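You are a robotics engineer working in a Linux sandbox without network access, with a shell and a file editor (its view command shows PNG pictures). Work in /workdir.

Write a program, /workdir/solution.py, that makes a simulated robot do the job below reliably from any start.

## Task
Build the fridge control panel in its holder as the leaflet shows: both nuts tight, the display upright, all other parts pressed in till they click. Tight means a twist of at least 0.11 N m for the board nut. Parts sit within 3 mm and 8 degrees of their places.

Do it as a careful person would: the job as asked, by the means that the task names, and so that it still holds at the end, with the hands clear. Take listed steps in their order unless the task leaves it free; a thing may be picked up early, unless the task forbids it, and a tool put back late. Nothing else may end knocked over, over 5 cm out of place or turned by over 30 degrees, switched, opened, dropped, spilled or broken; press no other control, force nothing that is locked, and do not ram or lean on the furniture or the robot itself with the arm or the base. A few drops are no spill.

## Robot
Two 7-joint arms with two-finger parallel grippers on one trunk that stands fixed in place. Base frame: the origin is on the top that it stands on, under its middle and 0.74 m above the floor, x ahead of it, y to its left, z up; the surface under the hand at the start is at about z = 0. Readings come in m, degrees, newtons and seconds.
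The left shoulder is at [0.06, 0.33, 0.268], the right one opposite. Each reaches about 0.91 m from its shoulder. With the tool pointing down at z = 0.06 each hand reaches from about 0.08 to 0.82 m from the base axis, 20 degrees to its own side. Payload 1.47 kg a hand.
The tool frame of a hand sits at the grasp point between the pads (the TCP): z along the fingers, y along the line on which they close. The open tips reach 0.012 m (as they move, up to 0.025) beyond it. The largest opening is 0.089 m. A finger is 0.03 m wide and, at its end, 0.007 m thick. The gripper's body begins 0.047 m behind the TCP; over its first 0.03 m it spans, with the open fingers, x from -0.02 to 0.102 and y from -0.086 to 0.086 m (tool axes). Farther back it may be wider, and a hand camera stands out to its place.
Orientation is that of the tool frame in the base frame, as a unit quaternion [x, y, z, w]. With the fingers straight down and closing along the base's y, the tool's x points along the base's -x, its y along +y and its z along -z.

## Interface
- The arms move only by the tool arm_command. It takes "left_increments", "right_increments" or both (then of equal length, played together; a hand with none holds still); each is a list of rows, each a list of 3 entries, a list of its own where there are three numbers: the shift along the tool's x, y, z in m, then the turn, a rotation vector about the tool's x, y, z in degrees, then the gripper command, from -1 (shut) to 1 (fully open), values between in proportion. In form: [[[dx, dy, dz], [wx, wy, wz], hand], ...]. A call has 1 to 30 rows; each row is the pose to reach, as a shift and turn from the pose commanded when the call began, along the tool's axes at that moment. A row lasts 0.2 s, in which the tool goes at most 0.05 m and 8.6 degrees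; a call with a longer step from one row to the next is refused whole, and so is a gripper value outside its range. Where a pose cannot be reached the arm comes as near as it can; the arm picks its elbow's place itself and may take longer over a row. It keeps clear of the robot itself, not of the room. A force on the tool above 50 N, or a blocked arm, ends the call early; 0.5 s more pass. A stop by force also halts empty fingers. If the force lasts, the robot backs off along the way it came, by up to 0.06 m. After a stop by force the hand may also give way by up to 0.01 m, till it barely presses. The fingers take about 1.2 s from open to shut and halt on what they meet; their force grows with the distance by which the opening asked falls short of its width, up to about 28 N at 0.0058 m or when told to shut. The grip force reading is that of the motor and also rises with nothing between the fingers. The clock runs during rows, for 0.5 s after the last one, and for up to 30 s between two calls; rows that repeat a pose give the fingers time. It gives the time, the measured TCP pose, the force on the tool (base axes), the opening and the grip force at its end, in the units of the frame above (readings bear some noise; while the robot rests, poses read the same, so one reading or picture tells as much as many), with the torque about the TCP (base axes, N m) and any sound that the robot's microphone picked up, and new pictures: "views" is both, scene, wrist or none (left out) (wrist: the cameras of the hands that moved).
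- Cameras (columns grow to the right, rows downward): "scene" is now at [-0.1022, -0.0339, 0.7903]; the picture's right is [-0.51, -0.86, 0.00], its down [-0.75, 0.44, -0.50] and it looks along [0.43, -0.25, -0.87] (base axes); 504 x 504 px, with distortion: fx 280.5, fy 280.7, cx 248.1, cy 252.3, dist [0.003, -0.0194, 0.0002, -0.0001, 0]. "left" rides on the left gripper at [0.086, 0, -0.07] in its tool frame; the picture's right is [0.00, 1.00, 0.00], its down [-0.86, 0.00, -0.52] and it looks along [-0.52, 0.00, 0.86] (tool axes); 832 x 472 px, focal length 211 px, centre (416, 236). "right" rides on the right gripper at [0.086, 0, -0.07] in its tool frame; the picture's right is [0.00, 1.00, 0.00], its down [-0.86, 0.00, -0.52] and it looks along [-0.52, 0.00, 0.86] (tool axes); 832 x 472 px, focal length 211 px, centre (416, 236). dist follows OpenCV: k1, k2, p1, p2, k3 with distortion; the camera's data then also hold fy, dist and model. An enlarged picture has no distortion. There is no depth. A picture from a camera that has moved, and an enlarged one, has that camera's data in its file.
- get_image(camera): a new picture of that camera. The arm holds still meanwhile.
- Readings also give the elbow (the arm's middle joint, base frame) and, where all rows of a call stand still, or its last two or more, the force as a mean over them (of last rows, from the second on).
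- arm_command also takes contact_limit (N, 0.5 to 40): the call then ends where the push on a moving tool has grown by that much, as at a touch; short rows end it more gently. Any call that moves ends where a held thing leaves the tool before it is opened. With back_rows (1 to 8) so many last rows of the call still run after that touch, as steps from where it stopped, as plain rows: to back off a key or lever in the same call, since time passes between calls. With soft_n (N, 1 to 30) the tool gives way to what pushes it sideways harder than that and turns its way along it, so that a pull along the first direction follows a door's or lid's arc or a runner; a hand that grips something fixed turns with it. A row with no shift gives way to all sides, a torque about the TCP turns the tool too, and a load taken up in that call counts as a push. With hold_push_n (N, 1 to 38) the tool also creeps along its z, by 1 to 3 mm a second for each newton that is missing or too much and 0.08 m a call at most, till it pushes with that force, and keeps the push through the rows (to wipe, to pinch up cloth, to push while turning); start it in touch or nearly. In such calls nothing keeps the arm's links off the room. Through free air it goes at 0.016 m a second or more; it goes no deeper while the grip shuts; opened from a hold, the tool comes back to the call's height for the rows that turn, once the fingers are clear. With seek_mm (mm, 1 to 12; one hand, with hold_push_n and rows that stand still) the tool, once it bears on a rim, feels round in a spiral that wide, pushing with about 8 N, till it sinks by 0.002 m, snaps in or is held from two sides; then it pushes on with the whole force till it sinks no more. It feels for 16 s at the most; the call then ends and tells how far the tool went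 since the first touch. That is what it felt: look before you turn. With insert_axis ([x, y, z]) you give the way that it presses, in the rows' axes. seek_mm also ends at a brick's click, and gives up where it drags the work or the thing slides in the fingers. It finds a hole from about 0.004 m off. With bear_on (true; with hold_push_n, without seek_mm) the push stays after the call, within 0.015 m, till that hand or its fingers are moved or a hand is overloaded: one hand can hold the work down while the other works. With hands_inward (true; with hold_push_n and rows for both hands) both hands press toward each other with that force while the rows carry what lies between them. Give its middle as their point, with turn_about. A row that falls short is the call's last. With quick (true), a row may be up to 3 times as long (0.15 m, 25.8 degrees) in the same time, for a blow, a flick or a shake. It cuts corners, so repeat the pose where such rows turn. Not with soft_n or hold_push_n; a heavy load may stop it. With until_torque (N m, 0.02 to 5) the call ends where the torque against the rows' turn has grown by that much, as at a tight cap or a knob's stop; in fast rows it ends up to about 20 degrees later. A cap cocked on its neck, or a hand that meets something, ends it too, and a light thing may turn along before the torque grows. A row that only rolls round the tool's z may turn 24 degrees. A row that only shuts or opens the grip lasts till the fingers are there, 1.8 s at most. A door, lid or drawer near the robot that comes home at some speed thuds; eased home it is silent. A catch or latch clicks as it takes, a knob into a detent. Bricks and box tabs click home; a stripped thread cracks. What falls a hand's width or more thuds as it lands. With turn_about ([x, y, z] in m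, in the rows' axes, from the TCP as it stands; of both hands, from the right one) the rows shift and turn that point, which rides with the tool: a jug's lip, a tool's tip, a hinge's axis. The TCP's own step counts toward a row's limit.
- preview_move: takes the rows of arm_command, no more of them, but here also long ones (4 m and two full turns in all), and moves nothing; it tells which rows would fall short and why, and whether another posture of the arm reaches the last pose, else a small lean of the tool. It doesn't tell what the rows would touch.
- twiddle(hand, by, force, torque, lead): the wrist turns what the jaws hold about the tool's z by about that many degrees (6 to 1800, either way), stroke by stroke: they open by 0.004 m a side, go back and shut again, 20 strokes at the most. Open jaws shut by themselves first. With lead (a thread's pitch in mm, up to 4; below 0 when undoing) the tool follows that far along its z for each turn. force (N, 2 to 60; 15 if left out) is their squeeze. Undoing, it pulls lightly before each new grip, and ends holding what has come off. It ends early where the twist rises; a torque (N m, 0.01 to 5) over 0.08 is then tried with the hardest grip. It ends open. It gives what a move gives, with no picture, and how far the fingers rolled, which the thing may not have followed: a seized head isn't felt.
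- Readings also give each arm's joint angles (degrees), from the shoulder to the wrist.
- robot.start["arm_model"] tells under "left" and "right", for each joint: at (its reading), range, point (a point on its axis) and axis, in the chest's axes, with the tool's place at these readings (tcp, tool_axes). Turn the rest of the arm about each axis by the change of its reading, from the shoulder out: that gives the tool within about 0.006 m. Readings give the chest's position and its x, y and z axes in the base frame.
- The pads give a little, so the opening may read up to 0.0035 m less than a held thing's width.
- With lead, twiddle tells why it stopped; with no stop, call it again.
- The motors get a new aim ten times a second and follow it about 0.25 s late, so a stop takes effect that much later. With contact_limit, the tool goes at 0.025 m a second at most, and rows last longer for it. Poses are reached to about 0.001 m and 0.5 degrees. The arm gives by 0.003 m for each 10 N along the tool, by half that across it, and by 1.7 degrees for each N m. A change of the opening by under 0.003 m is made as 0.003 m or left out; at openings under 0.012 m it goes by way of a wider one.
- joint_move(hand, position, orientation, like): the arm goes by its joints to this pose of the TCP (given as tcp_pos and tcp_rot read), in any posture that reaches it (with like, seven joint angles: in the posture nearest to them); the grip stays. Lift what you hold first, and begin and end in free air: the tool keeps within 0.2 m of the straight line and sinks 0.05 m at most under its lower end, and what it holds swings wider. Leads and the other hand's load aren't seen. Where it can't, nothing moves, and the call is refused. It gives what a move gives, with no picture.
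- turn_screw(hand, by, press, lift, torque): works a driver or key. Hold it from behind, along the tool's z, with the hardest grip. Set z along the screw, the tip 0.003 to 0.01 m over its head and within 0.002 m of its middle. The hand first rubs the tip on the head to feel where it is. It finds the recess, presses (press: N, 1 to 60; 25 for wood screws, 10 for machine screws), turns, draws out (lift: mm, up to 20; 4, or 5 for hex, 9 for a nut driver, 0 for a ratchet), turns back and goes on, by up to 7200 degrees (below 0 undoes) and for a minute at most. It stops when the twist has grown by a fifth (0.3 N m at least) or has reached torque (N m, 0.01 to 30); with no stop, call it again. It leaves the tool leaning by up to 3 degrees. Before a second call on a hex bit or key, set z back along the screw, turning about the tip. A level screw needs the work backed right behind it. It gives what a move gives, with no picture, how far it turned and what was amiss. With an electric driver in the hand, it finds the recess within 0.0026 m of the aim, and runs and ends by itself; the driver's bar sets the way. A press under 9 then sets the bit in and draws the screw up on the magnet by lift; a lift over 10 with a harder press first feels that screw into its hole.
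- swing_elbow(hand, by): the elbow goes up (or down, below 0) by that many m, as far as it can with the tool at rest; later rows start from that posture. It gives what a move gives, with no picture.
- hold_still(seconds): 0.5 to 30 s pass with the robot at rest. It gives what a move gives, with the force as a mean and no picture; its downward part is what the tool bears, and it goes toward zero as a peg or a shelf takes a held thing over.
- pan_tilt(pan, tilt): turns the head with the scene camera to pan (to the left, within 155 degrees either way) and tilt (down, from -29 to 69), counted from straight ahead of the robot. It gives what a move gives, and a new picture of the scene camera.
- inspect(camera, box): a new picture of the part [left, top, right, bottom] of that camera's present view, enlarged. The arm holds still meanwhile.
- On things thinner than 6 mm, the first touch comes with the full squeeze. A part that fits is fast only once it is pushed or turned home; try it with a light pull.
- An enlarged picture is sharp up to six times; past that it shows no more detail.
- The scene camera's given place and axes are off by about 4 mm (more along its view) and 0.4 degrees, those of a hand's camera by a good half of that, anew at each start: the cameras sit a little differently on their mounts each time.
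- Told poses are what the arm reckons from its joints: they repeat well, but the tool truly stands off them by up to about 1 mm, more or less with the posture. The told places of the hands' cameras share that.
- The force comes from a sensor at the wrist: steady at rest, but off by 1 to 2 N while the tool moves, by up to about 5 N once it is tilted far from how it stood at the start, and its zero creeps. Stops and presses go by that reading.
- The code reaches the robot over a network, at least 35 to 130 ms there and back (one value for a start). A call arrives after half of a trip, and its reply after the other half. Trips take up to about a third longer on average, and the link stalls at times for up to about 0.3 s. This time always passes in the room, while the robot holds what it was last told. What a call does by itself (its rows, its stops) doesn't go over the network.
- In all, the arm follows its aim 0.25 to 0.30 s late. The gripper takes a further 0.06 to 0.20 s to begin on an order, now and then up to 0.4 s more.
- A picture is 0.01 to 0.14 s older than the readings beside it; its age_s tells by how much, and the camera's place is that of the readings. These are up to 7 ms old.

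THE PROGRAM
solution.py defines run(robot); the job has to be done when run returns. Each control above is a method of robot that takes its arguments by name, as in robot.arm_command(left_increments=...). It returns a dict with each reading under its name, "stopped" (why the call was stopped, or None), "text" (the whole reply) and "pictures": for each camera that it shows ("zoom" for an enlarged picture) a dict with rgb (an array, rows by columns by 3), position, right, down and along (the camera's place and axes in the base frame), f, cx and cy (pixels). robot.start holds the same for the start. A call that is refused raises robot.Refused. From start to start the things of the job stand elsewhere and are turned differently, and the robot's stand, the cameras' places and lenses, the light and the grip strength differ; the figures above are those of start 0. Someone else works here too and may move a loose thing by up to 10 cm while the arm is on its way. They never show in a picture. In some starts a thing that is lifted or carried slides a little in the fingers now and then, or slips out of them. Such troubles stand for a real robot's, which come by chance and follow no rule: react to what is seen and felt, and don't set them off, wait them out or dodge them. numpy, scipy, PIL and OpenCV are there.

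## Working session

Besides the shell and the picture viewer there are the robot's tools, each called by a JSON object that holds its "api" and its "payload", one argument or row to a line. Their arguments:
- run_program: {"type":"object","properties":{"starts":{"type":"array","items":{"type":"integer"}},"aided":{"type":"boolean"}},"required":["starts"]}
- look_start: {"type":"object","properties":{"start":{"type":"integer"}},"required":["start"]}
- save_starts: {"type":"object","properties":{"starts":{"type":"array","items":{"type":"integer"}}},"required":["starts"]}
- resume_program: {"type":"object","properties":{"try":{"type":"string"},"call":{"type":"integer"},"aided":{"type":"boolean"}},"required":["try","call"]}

Start 0 reads:
time: 0.0
left_tcp_pos: [0.3903, -0.0316, 0.2932]
left_tcp_rot: [0.0, 1.0, 0.0, 0.0]
left_contact_force: [0.0, 0.0, 0.0]
left_moment: [0.0, 0.0, 0.0]
left_opening: 0.0887
left_gripper_force: 0.1
left_joint angles: [43.4, 2.1, 4.3, 103.7, -0.2, 74.2, -132.3]
left_elbow: [0.1028, 0.2839, 0.5591]
right_tcp_pos: [0.414, -0.4893, 0.2897]
right_tcp_rot: [0.002, 1.0, 0.0, 0.0]
right_contact_force: [0.0, 0.0, 0.0]
right_moment: [0.0, 0.0, 0.0]
right_opening: 0.0887
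right_gripper_force: 0.1
right_joint angles: [-67.7, -22.6, 36.9, 124.2, 13.9, 74.6, 143.5]
right_elbow: [0.0611, -0.2499, 0.5549]
chest position: [-0.0, 0.0, 0.2679]
chest axes: [[1.0, 0.0, 0.0], [0.0, 1.0, 0.0], [0.0, 0.0, 1.0]]
head pan, tilt: [-30.4, 60.2]
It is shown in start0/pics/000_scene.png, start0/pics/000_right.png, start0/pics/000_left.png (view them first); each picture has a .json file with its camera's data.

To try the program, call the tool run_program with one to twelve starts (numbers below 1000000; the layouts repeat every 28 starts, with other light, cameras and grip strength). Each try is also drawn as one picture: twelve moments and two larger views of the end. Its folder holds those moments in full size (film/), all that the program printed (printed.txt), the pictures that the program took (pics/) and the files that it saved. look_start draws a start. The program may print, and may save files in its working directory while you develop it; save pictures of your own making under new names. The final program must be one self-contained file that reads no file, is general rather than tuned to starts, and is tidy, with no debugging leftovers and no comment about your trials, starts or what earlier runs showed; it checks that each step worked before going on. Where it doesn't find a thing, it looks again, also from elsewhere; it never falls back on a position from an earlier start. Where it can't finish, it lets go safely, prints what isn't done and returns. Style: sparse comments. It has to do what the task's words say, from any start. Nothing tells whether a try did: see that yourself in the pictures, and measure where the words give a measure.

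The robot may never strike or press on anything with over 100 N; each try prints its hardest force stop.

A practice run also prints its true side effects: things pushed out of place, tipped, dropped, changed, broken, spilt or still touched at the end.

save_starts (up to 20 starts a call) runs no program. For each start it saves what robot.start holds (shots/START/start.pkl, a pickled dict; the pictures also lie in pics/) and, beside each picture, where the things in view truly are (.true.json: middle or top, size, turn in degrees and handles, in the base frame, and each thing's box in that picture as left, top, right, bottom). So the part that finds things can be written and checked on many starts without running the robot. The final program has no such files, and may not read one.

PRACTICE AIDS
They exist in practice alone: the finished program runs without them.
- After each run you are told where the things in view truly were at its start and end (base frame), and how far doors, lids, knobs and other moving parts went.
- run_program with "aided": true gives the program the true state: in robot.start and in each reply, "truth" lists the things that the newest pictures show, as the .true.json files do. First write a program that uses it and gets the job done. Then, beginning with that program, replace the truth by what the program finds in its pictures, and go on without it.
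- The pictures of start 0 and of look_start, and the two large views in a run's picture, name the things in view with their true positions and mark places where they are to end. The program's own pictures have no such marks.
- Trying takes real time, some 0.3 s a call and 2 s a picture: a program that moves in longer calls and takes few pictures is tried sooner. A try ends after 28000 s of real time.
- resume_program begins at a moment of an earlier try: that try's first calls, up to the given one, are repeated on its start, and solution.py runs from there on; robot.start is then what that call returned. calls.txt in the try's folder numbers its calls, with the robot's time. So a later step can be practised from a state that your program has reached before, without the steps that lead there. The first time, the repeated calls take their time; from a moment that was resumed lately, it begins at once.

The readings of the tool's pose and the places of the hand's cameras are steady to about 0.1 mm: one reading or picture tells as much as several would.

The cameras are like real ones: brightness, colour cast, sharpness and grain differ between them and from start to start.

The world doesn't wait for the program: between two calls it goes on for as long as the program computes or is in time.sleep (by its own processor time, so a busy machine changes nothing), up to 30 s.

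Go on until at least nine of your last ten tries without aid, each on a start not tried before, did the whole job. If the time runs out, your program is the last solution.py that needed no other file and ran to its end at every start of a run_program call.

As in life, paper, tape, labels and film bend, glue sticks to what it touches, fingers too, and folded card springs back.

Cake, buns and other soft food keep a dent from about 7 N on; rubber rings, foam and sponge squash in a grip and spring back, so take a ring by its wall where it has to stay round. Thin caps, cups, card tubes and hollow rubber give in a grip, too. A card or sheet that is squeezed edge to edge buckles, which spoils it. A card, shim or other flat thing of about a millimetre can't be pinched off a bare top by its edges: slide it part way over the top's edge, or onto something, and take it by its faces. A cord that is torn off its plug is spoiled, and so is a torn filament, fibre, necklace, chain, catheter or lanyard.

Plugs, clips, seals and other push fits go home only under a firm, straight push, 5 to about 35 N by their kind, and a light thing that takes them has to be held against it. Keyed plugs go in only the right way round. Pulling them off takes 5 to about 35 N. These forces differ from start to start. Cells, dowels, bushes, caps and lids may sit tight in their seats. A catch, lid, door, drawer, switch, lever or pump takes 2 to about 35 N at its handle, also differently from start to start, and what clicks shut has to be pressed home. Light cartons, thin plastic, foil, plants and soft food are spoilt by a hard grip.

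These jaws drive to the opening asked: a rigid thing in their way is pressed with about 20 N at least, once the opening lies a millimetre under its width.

```bash
cd /workdir; ls -laR . | head -50; cat start0/pics/*.json; nproc; free -g; python3 -c "import cv2, scipy, numpy; print(cv2.__version__, scipy.__version__, numpy.__version__)"
```

```text
.:
total 16
drwxr-xr-x  4 agent agent 4096 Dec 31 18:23 .
drwxr-xr-x 22 root  root  4096 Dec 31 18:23 ..
drwxr-xr-x  2 agent agent 4096 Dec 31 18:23 pics
drwxr-xr-x  3 agent agent 4096 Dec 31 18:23 start0

./pics:
total 8
drwxr-xr-x 2 agent agent 4096 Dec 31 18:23 .
drwxr-xr-x 4 agent agent 4096 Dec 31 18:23 ..

./start0:
total 12
drwxr-xr-x 3 agent agent 4096 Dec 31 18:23 .
drwxr-xr-x 4 agent agent 4096 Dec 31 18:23 ..
drwxr-xr-x 2 agent agent 4096 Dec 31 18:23 pics

./start0/pics:
total 1464
drwxr-xr-x 2 agent agent   4096 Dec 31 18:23 .
drwxr-xr-x 3 agent agent   4096 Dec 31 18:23 ..
-rw-r--r-- 1 agent agent    197 Jan  1  1970 000_left.json
-rw-r--r-- 1 agent agent 526601 Jan  1  1970 000_left.png
-rw-r--r-- 1 agent agent    193 Jan  1  1970 000_right.json
-rw-r--r-- 1 agent agent 559316 Jan  1  1970 000_right.png
-rw-r--r-- 1 agent agent    279 Jan  1  1970 000_scene.json
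-rw-r--r-- 1 agent agent 387443 Jan  1  1970 000_scene.png
{"position": [0.3039, -0.0326, 0.3635], "right": [-0.0005, 1.0, -0.0011], "down": [0.8556, 0.001, 0.5175], "along": [0.5175, -0.0007, -0.8556], "f": 210.9, "cx": 416.0, "cy": 236.0, "age_s": 0.101}{"position": [0.3282, -0.4893, 0.361], "right": [0.0019, 1.0, -0.001], "down": [0.8557, -0.001, 0.5174], "along": [0.5174, -0.0019, -0.8557], "f": 210.9, "cx": 416.0, "cy": 236.0, "age_s": 0.1}{"position": [-0.1022, -0.0339, 0.7903], "right": [-0.5056, -0.8628, 0.0], "down": [-0.7483, 0.4385, -0.4977], "along": [0.4294, -0.2516, -0.8674], "f": 280.5, "cx": 248.1, "cy": 252.3, "fy": 280.7, "dist": [0.003, -0.0194, 0.0002, -0.0001, 0], "model": "radial", "age_s": 0.119}2
               total        used        free      shared  buff/cache   available
Mem:               3           0           3           0           0           3
Swap:              0           0           0
4.12.0 1.16.1 2.3.5
```

View /workdir/start0/pics/000_scene.png

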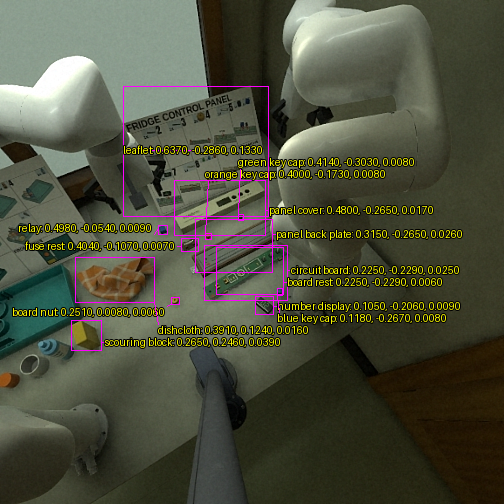

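View /workdir/start0/pics/000_right.png

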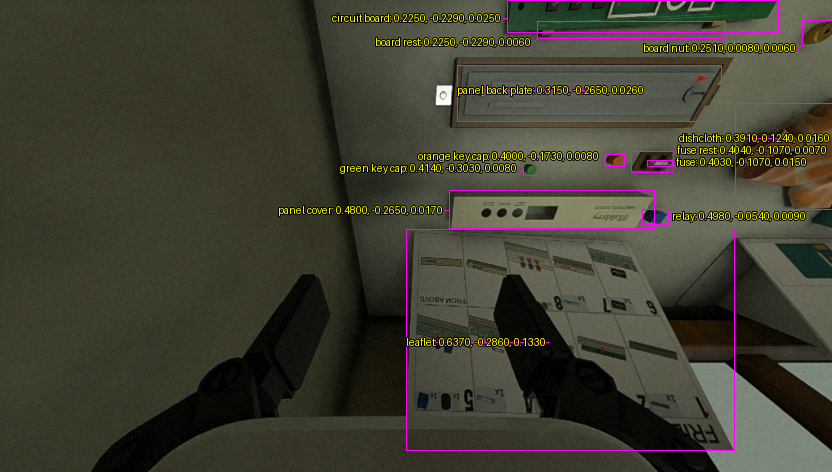

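View /workdir/start0/pics/000_left.png

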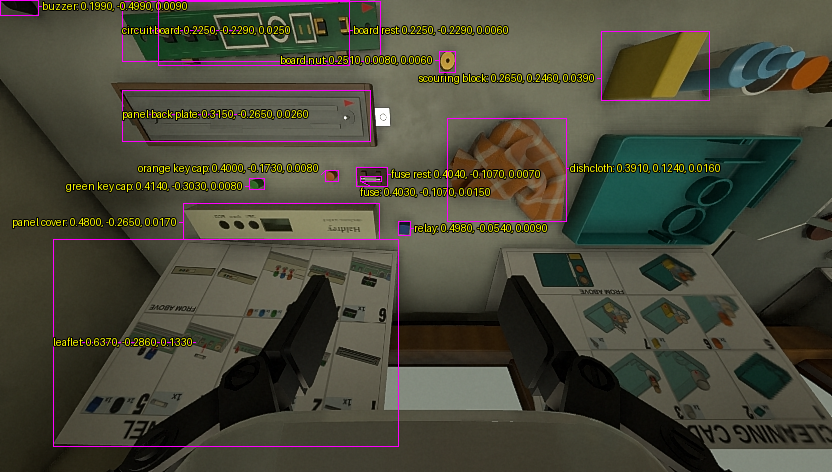

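{"api": "save_starts", "payload": {
  "starts": [0,1,2,3,4,5,6,7,8,9,10,11,12,13]
}}

```text
shots/0: start.pkl, pics/000_scene.true.json, pics/000_right.true.json, pics/000_left.true.json
shots/1: start.pkl, pics/000_scene.true.json, pics/000_right.true.json, pics/000_left.true.json
shots/2: start.pkl, pics/000_scene.true.json, pics/000_right.true.json, pics/000_left.true.json
shots/3: start.pkl, pics/000_scene.true.json, pics/000_right.true.json, pics/000_left.true.json
shots/4: start.pkl, pics/000_scene.true.json, pics/000_right.true.json, pics/000_left.true.json
shots/5: start.pkl, pics/000_scene.true.json, pics/000_right.true.json, pics/000_left.true.json
shots/6: start.pkl, pics/000_scene.true.json, pics/000_right.true.json, pics/000_left.true.json
shots/7: start.pkl, pics/000_scene.true.json, pics/000_right.true.json, pics/000_left.true.json
shots/8: start.pkl, pics/000_scene.true.json, pics/000_right.true.json, pics/000_left.true.json
shots/9: start.pkl, pics/000_scene.true.json, pics/000_right.true.json, pics/000_left.true.json
shots/10: start.pkl, pics/000_scene.true.json, pics/000_right.true.json, pics/000_left.true.json
shots/11: start.pkl, pics/000_scene.true.json, pics/000_right.true.json, pics/000_left.true.json
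shots/12: start.pkl, pics/000_scene.true.json, pics/000_right.true.json, pics/000_left.true.json
shots/13: start.pkl, pics/000_scene.true.json, pics/000_right.true.json, pics/000_left.true.json
```

```bash
cd /workdir; ls shots/0 shots/0/pics; cat shots/0/pics/000_left.true.json; echo; cat shots/0/pics/000_scene.true.json; python3 -c "
import pickle
d=pickle.load(open('shots/0/start.pkl','rb'))
for k,v in d.items():
    if k=='pictures':
        for c,p in v.items(): print(c,{a:(b if a!='rgb' else b.shape) for a,b in p.items()})
    else: print(k,repr(v))
"
```

```text
shots/0:
pics
start.pkl

shots/0/pics:
000_left.json
000_left.png
000_left.true.json
000_right.json
000_right.png
000_right.true.json
000_scene.json
000_scene.png
000_scene.true.json
{"time_s": 0.0, "things": [{"name": "circuit board", "centre": [0.225, -0.229, 0.025], "size": [0.3, 0.042, 0.026], "yaw": -88.0, "tilt": 0, "foot_top_z": [0.012, 0.038], "box": [122, 1, 380, 61]}, {"name": "board nut", "centre": [0.251, 0.008, 0.006], "size": [0.02, 0.019, 0.011], "yaw": 31.0, "tilt": 0, "foot_top_z": [0.0, 0.011], "box": [439, 51, 455, 72]}, {"name": "fuse", "centre": [0.403, -0.107, 0.015], "size": [0.032, 0.006, 0.006], "yaw": -92.0, "tilt": 9, "foot_top_z": [0.012, 0.019], "box": [360, 176, 381, 181]}, {"name": "relay", "centre": [0.498, -0.054, 0.009], "size": [0.02, 0.02, 0.018], "yaw": 173.0, "tilt": 0, "foot_top_z": [0.0, 0.018], "box": [398, 221, 410, 235]}, {"name": "buzzer", "centre": [0.199, -0.499, 0.009], "size": [0.016, 0.016, 0.017], "yaw": 5.0, "tilt": 0, "foot_top_z": [0.0, 0.017], "box": [0, 0, 38, 15]}, {"name": "number display", "centre": [0.105, -0.206, 0.009], "size": [0.048, 0.024, 0.018], "yaw": -161.0, "tilt": 0, "foot_top_z": [0.0, 0.018]}, {"name": "panel cover", "centre": [0.48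, -0.265, 0.017], "size": [0.32, 0.056, 0.034], "yaw": -90.0, "tilt": 0, "foot_top_z": [0.0, 0.034], "box": [183, 203, 379, 239]}, {"name": "orange key cap", "centre": [0.4, -0.173, 0.008], "size": [0.015, 0.015, 0.016], "yaw": 173.0, "tilt": 0, "foot_top_z": [0.0, 0.016], "box": [325, 170, 338, 181]}, {"name": "blue key cap", "centre": [0.118, -0.267, 0.008], "size": [0.015, 0.015, 0.016], "yaw": 13.0, "tilt": 0, "foot_top_z": [0.0, 0.016]}, {"name": "green key cap", "centre": [0.414, -0.303, 0.008], "size": [0.015, 0.015, 0.016], "yaw": -34.0, "tilt": 0, "foot_top_z": [0.0, 0.016], "box": [249, 178, 264, 189]}, {"name": "fuse rest", "centre": [0.404, -0.107, 0.007], "size": [0.05, 0.03, 0.015], "yaw": -92.0, "tilt": 0, "foot_top_z": [0.0, 0.015], "box": [356, 167, 387, 186]}, {"name": "dishcloth", "centre": [0.391, 0.124, 0.016], "corners": [[0.321, 0.094, 0.012], [0.415, 0.028, 0.01], [0.477, 0.235, 0.013], [0.413, 0.219, 0.004]], "top_z": 0.05, "own_corners": [[0.37, 0.105, 0.001], [0.388, 0.019, 0.009], [0.335, 0.132, 0.035], [0.481, 0.217, 0.001]], "lies_open": 0.32, "box": [447, 118, 566, 221]}, {"name": "leaflet", "centre": [0.637, -0.286, 0.133], "size": [0.42, 0.193, 0.265], "yaw": -94.0, "tilt": 0, "foot_top_z": [0.0, 0.265], "box": [53, 239, 398, 446]}, {"name": "panel back plate", "centre": [0.315, -0.265, 0.026], "size": [0.326, 0.062, 0.027], "yaw": -90.0, "tilt": 0, "foot_top_z": [0.012, 0.039], "box": [122, 90, 370, 141]}, {"name": "board rest", "centre": [0.225, -0.229, 0.006], "size": [0.214, 0.05, 0.012], "yaw": -88.0, "tilt": 0, "foot_top_z": [0.0, 0.012], "box": [158, 0, 349, 65]}, {"name": "scouring block", "centre": [0.265, 0.246, 0.039], "size": [0.056, 0.028, 0.078], "yaw": 0.0, "tilt": 0, "foot_top_z": [0.0, 0.078], "box": [601, 31, 709, 100]}]}
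{"time_s": 0.0, "things": [{"name": "circuit board", "centre": [0.225, -0.229, 0.025], "size": [0.3, 0.042, 0.026], "yaw": -88.0, "tilt": 0, "foot_top_z": [0.012, 0.038], "box": [204, 245, 287, 300]}, {"name": "board nut", "centre": [0.251, 0.008, 0.006], "size": [0.02, 0.019, 0.011], "yaw": 31.0, "tilt": 0, "foot_top_z": [0.0, 0.011], "box": [171, 297, 179, 304]}, {"name": "fuse", "centre": [0.403, -0.107, 0.015], "size": [0.032, 0.006, 0.006], "yaw": -92.0, "tilt": 9, "foot_top_z": [0.012, 0.019]}, {"name": "relay", "centre": [0.498, -0.054, 0.009], "size": [0.02, 0.02, 0.018], "yaw": 173.0, "tilt": 0, "foot_top_z": [0.0, 0.018], "box": [158, 225, 167, 234]}, {"name": "buzzer", "centre": [0.199, -0.499, 0.009], "size": [0.016, 0.016, 0.017], "yaw": 5.0, "tilt": 0, "foot_top_z": [0.0, 0.017]}, {"name": "number display", "centre": [0.105, -0.206, 0.009], "size": [0.048, 0.024, 0.018], "yaw": -161.0, "tilt": 0, "foot_top_z": [0.0, 0.018], "box": [255, 296, 273, 314]}, {"name": "panel cover", "centre": [0.48, -0.265, 0.017], "size": [0.32, 0.056, 0.034], "yaw": -90.0, "tilt": 0, "foot_top_z": [0.0, 0.034], "box": [174, 180, 265, 235]}, {"name": "orange key cap", "centre": [0.4, -0.173, 0.008], "size": [0.015, 0.015, 0.016], "yaw": 173.0, "tilt": 0, "foot_top_z": [0.0, 0.016], "box": [205, 233, 211, 239]}, {"name": "blue key cap", "centre": [0.118, -0.267, 0.008], "size": [0.015, 0.015, 0.016], "yaw": 13.0, "tilt": 0, "foot_top_z": [0.0, 0.016], "box": [277, 288, 282, 295]}, {"name": "green key cap", "centre": [0.414, -0.303, 0.008], "size": [0.015, 0.015, 0.016], "yaw": -34.0, "tilt": 0, "foot_top_z": [0.0, 0.016], "box": [238, 214, 243, 220]}, {"name": "fuse rest", "centre": [0.404, -0.107, 0.007], "size": [0.05, 0.03, 0.015], "yaw": -92.0, "tilt": 0, "foot_top_z": [0.0,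 0.015], "box": [181, 238, 198, 251]}, {"name": "dishcloth", "centre": [0.391, 0.124, 0.016], "corners": [[0.321, 0.094, 0.012], [0.415, 0.028, 0.01], [0.477, 0.235, 0.013], [0.413, 0.219, 0.004]], "top_z": 0.05, "own_corners": [[0.37, 0.105, 0.001], [0.388, 0.019, 0.009], [0.335, 0.132, 0.035], [0.481, 0.217, 0.001]], "lies_open": 0.32, "box": [75, 257, 154, 302]}, {"name": "leaflet", "centre": [0.637, -0.286, 0.133], "size": [0.42, 0.193, 0.265], "yaw": -94.0, "tilt": 0, "foot_top_z": [0.0, 0.265], "box": [123, 86, 268, 216]}, {"name": "panel back plate", "centre": [0.315, -0.265, 0.026], "size": [0.326, 0.062, 0.027], "yaw": -90.0, "tilt": 0, "foot_top_z": [0.012, 0.039], "box": [195, 219, 272, 272]}, {"name": "board rest", "centre": [0.225, -0.229, 0.006], "size": [0.214, 0.05, 0.012], "yaw": -88.0, "tilt": 0, "foot_top_z": [0.0, 0.012], "box": [216, 247, 283, 294]}, {"name": "scouring block", "centre": [0.265, 0.246, 0.039], "size": [0.056, 0.028, 0.078], "yaw": 0.0, "tilt": 0, "foot_top_z": [0.0, 0.078], "box": [71, 320, 101, 350]}]}stopped None
text 'time: 0.0\nleft_tcp_pos: [0.3903, -0.0316, 0.2932]\nleft_tcp_rot: [0.0, 1.0, 0.0, 0.0]\nleft_contact_force: [0.0, 0.0, 0.0]\nleft_moment: [0.0, 0.0, 0.0]\nleft_opening: 0.0887\nleft_gripper_force: 0.1\nleft_joint angles: [43.4, 2.1, 4.3, 103.7, -0.2, 74.2, -132.3]\nleft_elbow: [0.1028, 0.2839, 0.5591]\nright_tcp_pos: [0.414, -0.4893, 0.2897]\nright_tcp_rot: [0.002, 1.0, 0.0, 0.0]\nright_contact_force: [0.0, 0.0, 0.0]\nright_moment: [0.0, 0.0, 0.0]\nright_opening: 0.0887\nright_gripper_force: 0.1\nright_joint angles: [-67.7, -22.6, 36.9, 124.2, 13.9, 74.6, 143.5]\nright_elbow: [0.0611, -0.2499, 0.5549]\nchest position: [-0.0, 0.0, 0.2679]\nchest axes: [[1.0, 0.0, 0.0], [0.0, 1.0, 0.0], [0.0, 0.0, 1.0]]\nhead pan, tilt: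 [-30.4, 60.2]'
time 0.0
left_tcp_pos [0.3903, -0.0316, 0.2932]
left_tcp_rot [0.0, 1.0, 0.0, 0.0]
left_contact_force [0.0, 0.0, 0.0]
left_moment [0.0, 0.0, 0.0]
left_opening 0.0887
left_gripper_force 0.1
left_joint angles [43.4, 2.1, 4.3, 103.7, -0.2, 74.2, -132.3]
left_elbow [0.1028, 0.2839, 0.5591]
right_tcp_pos [0.414, -0.4893, 0.2897]
right_tcp_rot [0.002, 1.0, 0.0, 0.0]
right_contact_force [0.0, 0.0, 0.0]
right_moment [0.0, 0.0, 0.0]
right_opening 0.0887
right_gripper_force 0.1
right_joint angles [-67.7, -22.6, 36.9, 124.2, 13.9, 74.6, 143.5]
right_elbow [0.0611, -0.2499, 0.5549]
chest position [-0.0, 0.0, 0.2679]
chest axes [[1.0, 0.0, 0.0], [0.0, 1.0, 0.0], [0.0, 0.0, 1.0]]
head pan, tilt [-30.4, 60.2]
scene {'position': array([-0.1022, -0.0339,  0.7903]), 'right': array([-0.5056, -0.8628,  0.    ]), 'down': array([-0.7483,  0.4385, -0.4977]), 'along': array([ 0.4294, -0.2516, -0.8674]), 'f': 280.5, 'cx': 248.1, 'cy': 252.3, 'fy': 280.7, 'dist': array([ 0.003 , -0.0194,  0.0002, -0.0001,  0.    ]), 'model': 'radial', 'age_s': 0.119, 'rgb': (504, 504, 3)}
right {'position': array([ 0.3282, -0.4893,  0.361 ]), 'right': array([ 0.0019,  1.    , -0.001 ]), 'down': array([ 0.8557, -0.001 ,  0.5174]), 'along': array([ 0.5174, -0.0019, -0.8557]), 'f': 210.9, 'cx': 416.0, 'cy': 236.0, 'age_s': 0.1, 'rgb': (472, 832, 3)}
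left {'position': array([ 0.3039, -0.0326,  0.3635]), 'right': array([-5.0e-04,  1.0e+00, -1.1e-03]), 'down': array([0.8556, 0.001 , 0.5175]), 'along': array([ 5.175e-01, -7.000e-04, -8.556e-01]), 'f': 210.9, 'cx': 416.0, 'cy': 236.0, 'age_s': 0.101, 'rgb': (472, 832, 3)}
arm_model {'left': {'at': [43.41, 2.1, 4.28, 103.74, -0.16, 74.17, -132.28], 'range': [[-175.0, 175.0], [-116.0, 118.0], [-175.0, 175.0], [-3.0, 181.0], [-175.0, 175.0], [-95.0, 178.0], [-175.0, 175.0]], 'point': [[0.06, 0.33, 0.0], [0.06, 0.33, 0.0], [0.0678, 0.3226, 0.2928], [0.1031, 0.2838, 0.2909], [0.3391, 0.0245, 0.2721], [0.3391, 0.0245, 0.2721], [0.3902, -0.0317, 0.1751]], 'axis': [[0.0, 0.0, -1.0], [0.6872, 0.7265, 0.0], [-0.0266, 0.0252, -0.9993], [0.7395, 0.6732, -0.0027], [-0.6471, 0.7119, 0.2728], [0.74, 0.6726, 0.0], [0.0, 0.0, 1.0]], 'slides': [False, False, False, False, False, False, False], 'tcp': [0.3902, -0.0317, 0.0253], 'tool_axes': [[-1.0, 0.0001, 0.0], [0.0001, 1.0, 0.0], [0.0, 0.0, -1.0]]}, 'right': {'at': [-67.69, -22.6, 36.91, 124.22, 13.86, 74.64, 143.46], 'range': [[-175.0, 175.0], [-116.0, 118.0], [-175.0, 175.0], [-3.0, 181.0], [-175.0, 175.0], [-95.0, 178.0], [-175.0, 175.0]], 'point': [[0.06, -0.33, 0.0], [0.06, -0.33, 0.0], [0.0172, -0.2258, 0.2705], [0.0611, -0.2497, 0.2867], [0.353, -0.4441, 0.2684], [0.353, -0.4441, 0.2684], [0.414, -0.4895, 0.1714]], 'axis': [[0.0, 0.0, 1.0], [0.9251, 0.3797, 0.0], [-0.1459, 0.3556, 0.9232], [0.5293, 0.8165, -0.2308], [0.7732, -0.5761, -0.2651], [0.5975, 0.8018, 0.0002], [-0.0001, 0.0003, -1.0]], 'slides': [False, False, False, False, False, False, False], 'tcp': [0.4139, -0.4894, 0.0216], 'tool_axes': [[-1.0, 0.0027, 0.0001], [0.0027, 1.0, 0.0003], [-0.0001, 0.0003, -1.0]]}}
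```

{"api": "save_starts", "payload": {
  "starts": [14,15,16,17,18,19,20,21,22,23,24,25,26,27]
}}

```text
shots/14: start.pkl, pics/000_scene.true.json, pics/000_right.true.json, pics/000_left.true.json
shots/15: start.pkl, pics/000_scene.true.json, pics/000_right.true.json, pics/000_left.true.json
shots/16: start.pkl, pics/000_scene.true.json, pics/000_right.true.json, pics/000_left.true.json
shots/17: start.pkl, pics/000_scene.true.json, pics/000_right.true.json, pics/000_left.true.json
shots/18: start.pkl, pics/000_scene.true.json, pics/000_right.true.json, pics/000_left.true.json
shots/19: start.pkl, pics/000_scene.true.json, pics/000_right.true.json, pics/000_left.true.json
shots/20: start.pkl, pics/000_scene.true.json, pics/000_right.true.json, pics/000_left.true.json
shots/21: start.pkl, pics/000_scene.true.json, pics/000_right.true.json, pics/000_left.true.json
shots/22: start.pkl, pics/000_scene.true.json, pics/000_right.true.json, pics/000_left.true.json
shots/23: start.pkl, pics/000_scene.true.json, pics/000_right.true.json, pics/000_left.true.json
shots/24: start.pkl, pics/000_scene.true.json, pics/000_right.true.json, pics/000_left.true.json
shots/25: start.pkl, pics/000_scene.true.json, pics/000_right.true.json, pics/000_left.true.json
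shots/26: start.pkl, pics/000_scene.true.json, pics/000_right.true.json, pics/000_left.true.json
shots/27: start.pkl, pics/000_scene.true.json, pics/000_right.true.json, pics/000_left.true.json
```

```bash
cd /workdir; mkdir -p dev; cat > dev/lay.py <<'E'
import json,pickle,glob,sys
import numpy as np
for s in range(28):
    th={}
    for f in glob.glob(f'shots/{s}/pics/*.true.json'):
        for t in json.load(open(f))['things']: th[t['name']]=t
    d=pickle.load(open(f'shots/{s}/start.pkl','rb'))
    print('==',s,'L',d['left_tcp_pos'],'R',d['right_tcp_pos'],d['head pan, tilt'],d['pictures']['scene']['position'])
    if s<4:
        for n,t in th.items(): print('   ',n,t['centre'],t.get('size'),t.get('yaw'),t.get('tilt'))
    else:
        print('   ',', '.join(f"{n}({t['centre'][0]:.2f},{t['centre'][1]:.2f},{t.get('yaw')})" for n,t in th.items()))
E
python3 dev/lay.py
```

```text
== 0 L [0.3903, -0.0316, 0.2932] R [0.414, -0.4893, 0.2897] [-30.4, 60.2] [-0.1022 -0.0339  0.7903]
    circuit board [0.225, -0.229, 0.025] [0.3, 0.042, 0.026] -88.0 0
    board nut [0.251, 0.008, 0.006] [0.02, 0.019, 0.011] 31.0 0
    fuse [0.403, -0.107, 0.015] [0.032, 0.006, 0.006] -92.0 9
    relay [0.498, -0.054, 0.009] [0.02, 0.02, 0.018] 173.0 0
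    buzzer [0.199, -0.499, 0.009] [0.016, 0.016, 0.017] 5.0 0
    number display [0.105, -0.206, 0.009] [0.048, 0.024, 0.018] -161.0 0
    panel cover [0.48, -0.265, 0.017] [0.32, 0.056, 0.034] -90.0 0
    orange key cap [0.4, -0.173, 0.008] [0.015, 0.015, 0.016] 173.0 0
    blue key cap [0.118, -0.267, 0.008] [0.015, 0.015, 0.016] 13.0 0
    green key cap [0.414, -0.303, 0.008] [0.015, 0.015, 0.016] -34.0 0
    fuse rest [0.404, -0.107, 0.007] [0.05, 0.03, 0.015] -92.0 0
    dishcloth [0.391, 0.124, 0.016] None None None
    leaflet [0.637, -0.286, 0.133] [0.42, 0.193, 0.265] -94.0 0
    panel back plate [0.315, -0.265, 0.026] [0.326, 0.062, 0.027] -90.0 0
    board rest [0.225, -0.229, 0.006] [0.214, 0.05, 0.012] -88.0 0
    scouring block [0.265, 0.246, 0.039] [0.056, 0.028, 0.078] 0.0 0
== 1 L [0.3867, -0.063, 0.3249] R [0.2764, -0.4069, 0.2947] [-14.9, 63.8] [-0.0992 -0.0161  0.7857]
    circuit board [0.106, -0.027, 0.013] [0.3, 0.042, 0.026] 87.0 0
    board nut [0.292, -0.432, 0.006] [0.02, 0.019, 0.011] -172.0 0
    fuse [0.387, 0.01, 0.015] [0.032, 0.006, 0.006] -90.0 9
    relay [0.524, 0.032, 0.009] [0.02, 0.02, 0.018] 113.0 0
    buzzer [0.369, -0.16, 0.009] [0.016, 0.016, 0.017] 164.0 0
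    number display [0.469, -0.419, 0.009] [0.048, 0.024, 0.018] 106.0 0
    panel cover [0.472, -0.181, 0.017] [0.32, 0.056, 0.034] -92.0 0
    orange key cap [0.256, -0.345, 0.008] [0.015, 0.015, 0.016] -3.0 0
    blue key cap [0.342, -0.396, 0.008] [0.015, 0.015, 0.016] 110.0 0
    green key cap [0.4, -0.407, 0.008] [0.015, 0.015, 0.016] 31.0 0
    fuse rest [0.388, 0.01, 0.007] [0.05, 0.03, 0.015] -90.0 0
    panel back plate [0.315, -0.165, 0.026] [0.326, 0.062, 0.027] -90.0 0
    board rest [0.174, -0.216, 0.006] [0.214, 0.05, 0.012] -85.0 0
    leaflet [0.633, -0.223, 0.133] [0.42, 0.193, 0.265] -93.0 0
    dishcloth [0.391, 0.224, 0.016] None None None
== 2 L [0.4573, -0.0709, 0.2273] R [0.2677, -0.3774, 0.2559] [-26.2, 61.9] [-0.1016 -0.0287  0.7883]
    circuit board [0.225, -0.253, 0.025] [0.3, 0.042, 0.026] 92.0 0
    board nut [0.252, -0.092, 0.006] [0.02, 0.019, 0.011] 125.0 0
    fuse [0.409, -0.081, 0.015] [0.032, 0.006, 0.006] -97.0 9
    relay [0.155, 0.063, 0.009] [0.02, 0.02, 0.018] -92.0 0
    buzzer [0.387, -0.413, 0.009] [0.016, 0.016, 0.017] 80.0 0
    number display [0.178, -0.008, 0.009] [0.048, 0.024, 0.018] 71.0 0
    panel cover [0.476, -0.212, 0.017] [0.32, 0.056, 0.034] -88.0 0
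    orange key cap [0.393, -0.222, 0.008] [0.015, 0.015, 0.016] 107.0 0
    blue key cap [0.411, -0.494, 0.008] [0.015, 0.015, 0.016] 9.0 0
    green key cap [0.15, -0.196, 0.008] [0.015, 0.015, 0.016] 111.0 0
    fuse rest [0.409, -0.081, 0.007] [0.05, 0.03, 0.015] -97.0 0
    panel back plate [0.315, -0.215, 0.026] [0.326, 0.062, 0.027] -90.0 0
    leaflet [0.645, -0.256, 0.133] [0.42, 0.193, 0.265] -84.0 0
    board rest [0.213, -0.23, 0.006] [0.214, 0.05, 0.012] -91.0 0
    dishcloth [0.391, 0.174, 0.016] None None None
== 3 L [0.3851, -0.0716, 0.3249] R [0.3909, -0.4291, 0.3573] [-19.8, 60.1] [-0.0968 -0.0228  0.7904]
    circuit board [0.22, -0.165, 0.025] [0.3, 0.042, 0.026] -90.0 0
    board nut [0.272, -0.478, 0.006] [0.02, 0.019, 0.011] 170.0 0
    fuse [0.426, -0.024, 0.015] [0.032, 0.006, 0.006] -92.0 9
    relay [0.217, 0.05, 0.009] [0.02, 0.02, 0.018] -63.0 0
    buzzer [0.303, 0.063, 0.009] [0.016, 0.016, 0.017] -151.0 0
    number display [0.154, -0.162, 0.009] [0.048, 0.024, 0.018] -7.0 0
    panel cover [0.448, -0.239, 0.017] [0.32, 0.056, 0.034] -92.0 0
    blue key cap [0.569, -0.403, 0.008] [0.015, 0.015, 0.016] -104.0 0
    fuse rest [0.426, -0.024, 0.007] [0.05, 0.03, 0.015] -92.0 0
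    panel back plate [0.315, -0.165, 0.026] [0.326, 0.062, 0.027] -90.0 0
    leaflet [0.653, -0.157, 0.133] [0.42, 0.193, 0.265] -90.0 0
    board rest [0.22, -0.165, 0.006] [0.214, 0.05, 0.012] -90.0 0
    dishcloth [0.391, 0.224, 0.016] None None None
== 4 L [0.4627, -0.0042, 0.331] R [0.367, -0.4171, 0.2898] [-20.3, 60.2] [-0.0971 -0.0232  0.7903]
    circuit board(0.21,-0.19,91.0), board nut(0.41,-0.31,-53.0), fuse(0.29,0.07,-120.0), relay(0.41,-0.17,162.0), buzzer(0.14,-0.15,64.0), number display(0.47,-0.38,-25.0), panel cover(0.49,-0.17,-90.0), blue key cap(0.25,-0.41,-97.0), green key cap(0.27,-0.37,64.0), leaflet(0.64,-0.14,-91.0), panel back plate(0.32,-0.17,-90.0), fuse rest(0.29,0.07,-120.0), board rest(0.22,-0.20,-87.0), dishcloth(0.39,0.22,None)
== 5 L [0.4626, -0.0132, 0.3395] R [0.3506, -0.4835, 0.3574] [-25.3, 61.1] [-0.1003 -0.0283  0.7892]
    circuit board(0.21,-0.07,-76.0), board nut(0.42,-0.43,134.0), fuse(0.39,-0.11,-90.0), relay(0.17,-0.42,158.0), buzzer(0.41,-0.28,-154.0), number display(0.34,-0.54,143.0), panel cover(0.48,-0.23,-94.0), orange key cap(0.19,-0.46,171.0), blue key cap(0.38,-0.45,-54.0), green key cap(0.23,-0.42,70.0), leaflet(0.65,-0.14,-90.0), fuse rest(0.39,-0.11,-90.0), dishcloth(0.39,0.12,None), panel back plate(0.32,-0.27,-90.0), scouring block(0.27,0.25,0.0)
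== 6 L [0.3869, -0.0592, 0.3371] R [0.2902, -0.3606, 0.3402] [-23.6, 62.3] [-0.1008 -0.0259  0.7879]
    circuit board(0.21,-0.20,-93.0), board nut(0.40,-0.25,67.0), fuse(0.40,-0.00,-97.0), relay(0.30,0.12,-88.0), buzzer(0.41,-0.44,-105.0), number display(0.22,0.00,-179.0), panel cover(0.48,-0.17,-90.0), orange key cap(0.28,-0.45,-87.0), blue key cap(0.13,-0.04,-81.0), green key cap(0.38,-0.12,115.0), fuse rest(0.40,-0.00,-97.0), panel back plate(0.32,-0.17,-90.0), board rest(0.21,-0.20,-93.0), leaflet(0.65,-0.20,-85.0), dishcloth(0.39,0.22,None)
== 7 L [0.4622, -0.023, 0.3111] R [0.2644, -0.3804, 0.3269] [-27.4, 61.2] [-0.1015 -0.0303  0.7892]
    circuit board(0.16,-0.28,86.0), board nut(0.33,-0.25,-144.0), fuse(0.39,-0.05,-87.0), relay(0.44,-0.07,-47.0), buzzer(0.25,0.05,-78.0), number display(0.21,-0.48,154.0), panel cover(0.39,-0.26,-90.0), orange key cap(0.30,-0.44,144.0), blue key cap(0.41,-0.47,-63.0), green key cap(0.27,-0.49,43.0), fuse rest(0.39,-0.05,-87.0), leaflet(0.58,-0.25,-92.0), panel back plate(0.27,-0.21,-90.0), dishcloth(0.34,0.17,None), board rest(0.17,-0.19,-87.0)
== 8 L [0.3868, -0.0591, 0.2855] R [0.2628, -0.3808, 0.2541] [-37.5, 68.8] [-0.1153 -0.0343  0.781 ]
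    circuit board(0.22,-0.26,-90.0), board nut(0.40,-0.38,5.0), fuse(0.37,-0.05,-61.0), relay(0.15,-0.09,11.0), buzzer(0.20,-0.07,5.0), number display(0.20,-0.53,91.0), panel cover(0.45,-0.33,-91.0), orange key cap(0.17,-0.30,-64.0), blue key cap(0.37,-0.30,172.0), green key cap(0.21,-0.46,82.0), panel back plate(0.32,-0.27,-90.0), board rest(0.22,-0.26,-90.0), fuse rest(0.38,-0.05,-61.0), dishcloth(0.39,0.12,None), leaflet(0.64,-0.23,-94.0), scouring block(0.27,0.25,0.0)
== 9 L [0.3905, -0.029, 0.331] R [0.1524, -0.6088, 0.3064] [-47.5, 58.1] [-0.1131 -0.0512  0.7927]
    circuit board(0.17,-0.64,-15.0), board nut(0.16,-0.49,-127.0), fuse(0.39,-0.20,-72.0), relay(0.44,-0.13,-63.0), buzzer(0.23,-0.12,97.0), number display(0.16,-0.26,79.0), panel cover(0.48,-0.36,-90.0), orange key cap(0.41,-0.28,8.0), blue key cap(0.49,-0.59,153.0), green key cap(0.42,-0.56,-154.0), dishcloth(0.39,0.02,None), scouring block(0.27,0.15,0.0), fuse rest(0.39,-0.20,-72.0), board rest(0.22,-0.36,-90.0), mist bottle(0.27,0.22,-90.0)
== 10 L [0.4588, -0.0584, 0.2487] R [0.3172, -0.3993, 0.3219] [-17.5, 62.4] [-0.0985 -0.0193  0.7878]
    circuit board(0.22,-0.18,-91.0), board nut(0.39,-0.18,-177.0), fuse(0.38,0.04,-87.0), relay(0.48,-0.43,-24.0), buzzer(0.30,-0.43,-26.0), number display(0.08,-0.16,-44.0), panel cover(0.47,-0.16,-87.0), orange key cap(0.39,-0.37,155.0), blue key cap(0.18,-0.39,-91.0), green key cap(0.39,-0.23,-20.0), fuse rest(0.39,0.04,-87.0), panel back plate(0.32,-0.17,-90.0), leaflet(0.64,-0.23,-87.0), board rest(0.22,-0.18,-91.0), dishcloth(0.39,0.22,None)
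== 11 L [0.462, -0.029, 0.2955] R [0.3364, -0.4149, 0.3518] [-22.1, 62.4] [-0.1003 -0.0243  0.7876]
    circuit board(0.22,-0.14,79.0), board nut(0.23,-0.35,-8.0), fuse(0.41,0.04,-85.0), relay(0.07,-0.12,-96.0), buzzer(0.50,0.04,11.0), number display(0.40,-0.19,109.0), panel cover(0.48,-0.17,-90.0), orange key cap(0.38,-0.35,-179.0), blue key cap(0.17,-0.33,-164.0), green key cap(0.41,-0.14,-25.0), leaflet(0.63,-0.17,-90.0), fuse rest(0.41,0.04,-85.0), panel back plate(0.32,-0.17,-90.0), dishcloth(0.39,0.22,None), board rest(0.22,-0.12,-89.0)
== 12 L [0.4628, -0.0183, 0.3453] R [0.3221, -0.4054, 0.337] [-19.2, 62.0] [-0.0987 -0.0213  0.7882]
    circuit board(0.15,-0.14,87.0), board nut(0.20,-0.39,59.0), fuse(0.40,-0.02,-84.0), relay(0.23,0.07,139.0), buzzer(0.35,0.09,-18.0), number display(0.39,-0.21,93.0), panel cover(0.49,-0.15,-91.0), orange key cap(0.43,-0.40,147.0), blue key cap(0.24,-0.31,-103.0), green key cap(0.39,-0.39,158.0), fuse rest(0.40,-0.02,-84.0), leaflet(0.64,-0.17,-93.0), panel back plate(0.32,-0.17,-90.0), dishcloth(0.39,0.22,None), board rest(0.17,-0.20,-88.0)
== 13 L [0.4556, -0.0812, 0.2958] R [0.2842, -0.3652, 0.2659] [-17.4, 61.5] [-0.0975 -0.0197  0.7887]
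    circuit board(0.19,-0.23,85.0), board nut(0.39,-0.36,99.0), fuse(0.41,-0.00,-90.0), relay(0.36,0.06,131.0), buzzer(0.50,0.03,171.0), number display(0.26,0.12,19.0), panel cover(0.47,-0.16,91.0), orange key cap(0.41,-0.41,175.0), blue key cap(0.33,-0.42,-28.0), green key cap(0.19,-0.42,66.0), leaflet(0.64,-0.19,-93.0), fuse rest(0.41,-0.00,-90.0), panel back plate(0.32,-0.17,-90.0), board rest(0.23,-0.13,-88.0), dishcloth(0.39,0.22,None)
== 14 L [0.4588, -0.0641, 0.2279] R [0.2885, -0.3619, 0.3277] [-19.3, 61.9] [-0.0986 -0.0215  0.7884]
    circuit board(0.19,-0.13,-101.0), board nut(0.15,-0.23,35.0), fuse(0.37,0.06,-92.0), relay(0.41,-0.26,117.0), buzzer(0.32,-0.39,78.0), number display(0.38,-0.42,-71.0), panel cover(0.48,-0.15,-86.0), orange key cap(0.19,-0.41,109.0), blue key cap(0.09,-0.26,-104.0), green key cap(0.41,-0.20,146.0), leaflet(0.64,-0.10,-91.0), fuse rest(0.37,0.06,-92.0), panel back plate(0.32,-0.17,-90.0), board rest(0.23,-0.17,-91.0), dishcloth(0.39,0.22,None)
== 15 L [0.4626, -0.0024, 0.276] R [0.4174, -0.5141, 0.3476] [-29.8, 56.0] [-0.0977 -0.0357  0.7953]
    circuit board(0.19,-0.23,91.0), board nut(0.21,-0.67,-115.0), fuse(0.39,-0.20,-91.0), relay(0.32,-0.08,88.0), buzzer(0.39,-0.50,56.0), number display(0.48,-0.15,33.0), panel cover(0.48,-0.36,-90.0), orange key cap(0.40,-0.30,-130.0), green key cap(0.43,-0.38,-133.0), dishcloth(0.39,0.02,None), scouring block(0.27,0.15,0.0), fuse rest(0.39,-0.20,-91.0), leaflet(0.64,0.25,-90.0), mist bottle(0.27,0.22,-90.0), panel back plate(0.32,-0.36,-90.0)
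== 16 L [0.3841, -0.0755, 0.3068] R [0.4337, -0.4733, 0.3149] [-23.9, 60.6] [-0.0992 -0.027   0.7898]
    circuit board(0.23,-0.04,-98.0), board nut(0.15,-0.26,-23.0), fuse(0.39,-0.14,-88.0), relay(0.24,-0.44,-102.0), number display(0.42,0.03,-126.0), panel cover(0.48,-0.24,-94.0), orange key cap(0.23,-0.48,26.0), green key cap(0.43,-0.46,154.0), fuse rest(0.39,-0.14,-88.0), panel back plate(0.32,-0.21,-90.0), leaflet(0.65,-0.21,-90.0), dishcloth(0.39,0.17,None), board rest(0.22,-0.28,-91.0)
== 17 L [0.4605, -0.0434, 0.2545] R [0.2778, -0.3703, 0.2757] [-21.3, 62.2] [-0.0997 -0.0236  0.788 ]
    circuit board(0.21,-0.12,-93.0), board nut(0.20,-0.30,-80.0), fuse(0.39,0.04,-91.0), relay(0.38,-0.07,118.0), buzzer(0.15,0.08,110.0), number display(0.10,-0.23,66.0), panel cover(0.47,-0.14,88.0), orange key cap(0.24,-0.46,72.0), blue key cap(0.46,-0.41,-37.0), green key cap(0.38,-0.47,67.0), fuse rest(0.39,0.04,-91.0), leaflet(0.63,-0.19,-89.0), panel back plate(0.32,-0.17,-90.0), board rest(0.21,-0.12,-93.0), dishcloth(0.39,0.22,None)
== 18 L [0.4592, -0.0574, 0.2577] R [0.2613, -0.3821, 0.2963] [-15.2, 61.1] [-0.0963 -0.0173  0.7891]
    circuit board(0.22,-0.20,-90.0), board nut(0.42,-0.11,-169.0), fuse(0.41,-0.02,-79.0), relay(0.12,-0.11,51.0), buzzer(0.43,0.04,79.0), number display(0.26,0.06,-101.0), panel cover(0.48,-0.30,-87.0), orange key cap(0.36,-0.37,-69.0), blue key cap(0.38,-0.42,-166.0), green key cap(0.27,-0.39,-7.0), fuse rest(0.41,-0.02,-79.0), leaflet(0.64,-0.16,-90.0), panel back plate(0.32,-0.17,-90.0), board rest(0.22,-0.20,-90.0), dishcloth(0.39,0.22,None)
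== 19 L [0.3901, -0.0289, 0.3195] R [0.0667, -0.6232, 0.2872] [-49.1, 61.3] [-0.1169 -0.0498  0.789 ]
    circuit board(0.23,-0.39,-89.0), board nut(0.39,-0.62,-171.0), fuse(0.41,-0.21,-105.0), relay(0.19,-0.20,-32.0), buzzer(0.17,-0.39,136.0), number display(0.37,-0.12,-171.0), panel cover(0.48,-0.40,-91.0), orange key cap(0.41,-0.44,-104.0), blue key cap(0.58,-0.52,115.0), green key cap(0.07,-0.58,-98.0), dishcloth(0.39,0.02,None), scouring block(0.27,0.15,0.0), fuse rest(0.41,-0.21,-105.0), mist bottle(0.27,0.22,-90.0), board rest(0.23,-0.39,-89.0)Traceback (most recent call last):
  File "/workdir/dev/lay.py", line 8, in <module>
    print('==',s,'L',d['left_tcp_pos'],'R',d['right_tcp_pos'],d['head pan, tilt'],d['pictures']['scene']['position'])
                                                              ~^^^^^^^^^^^^^^^^^^
KeyError: 'head pan, tilt'
```

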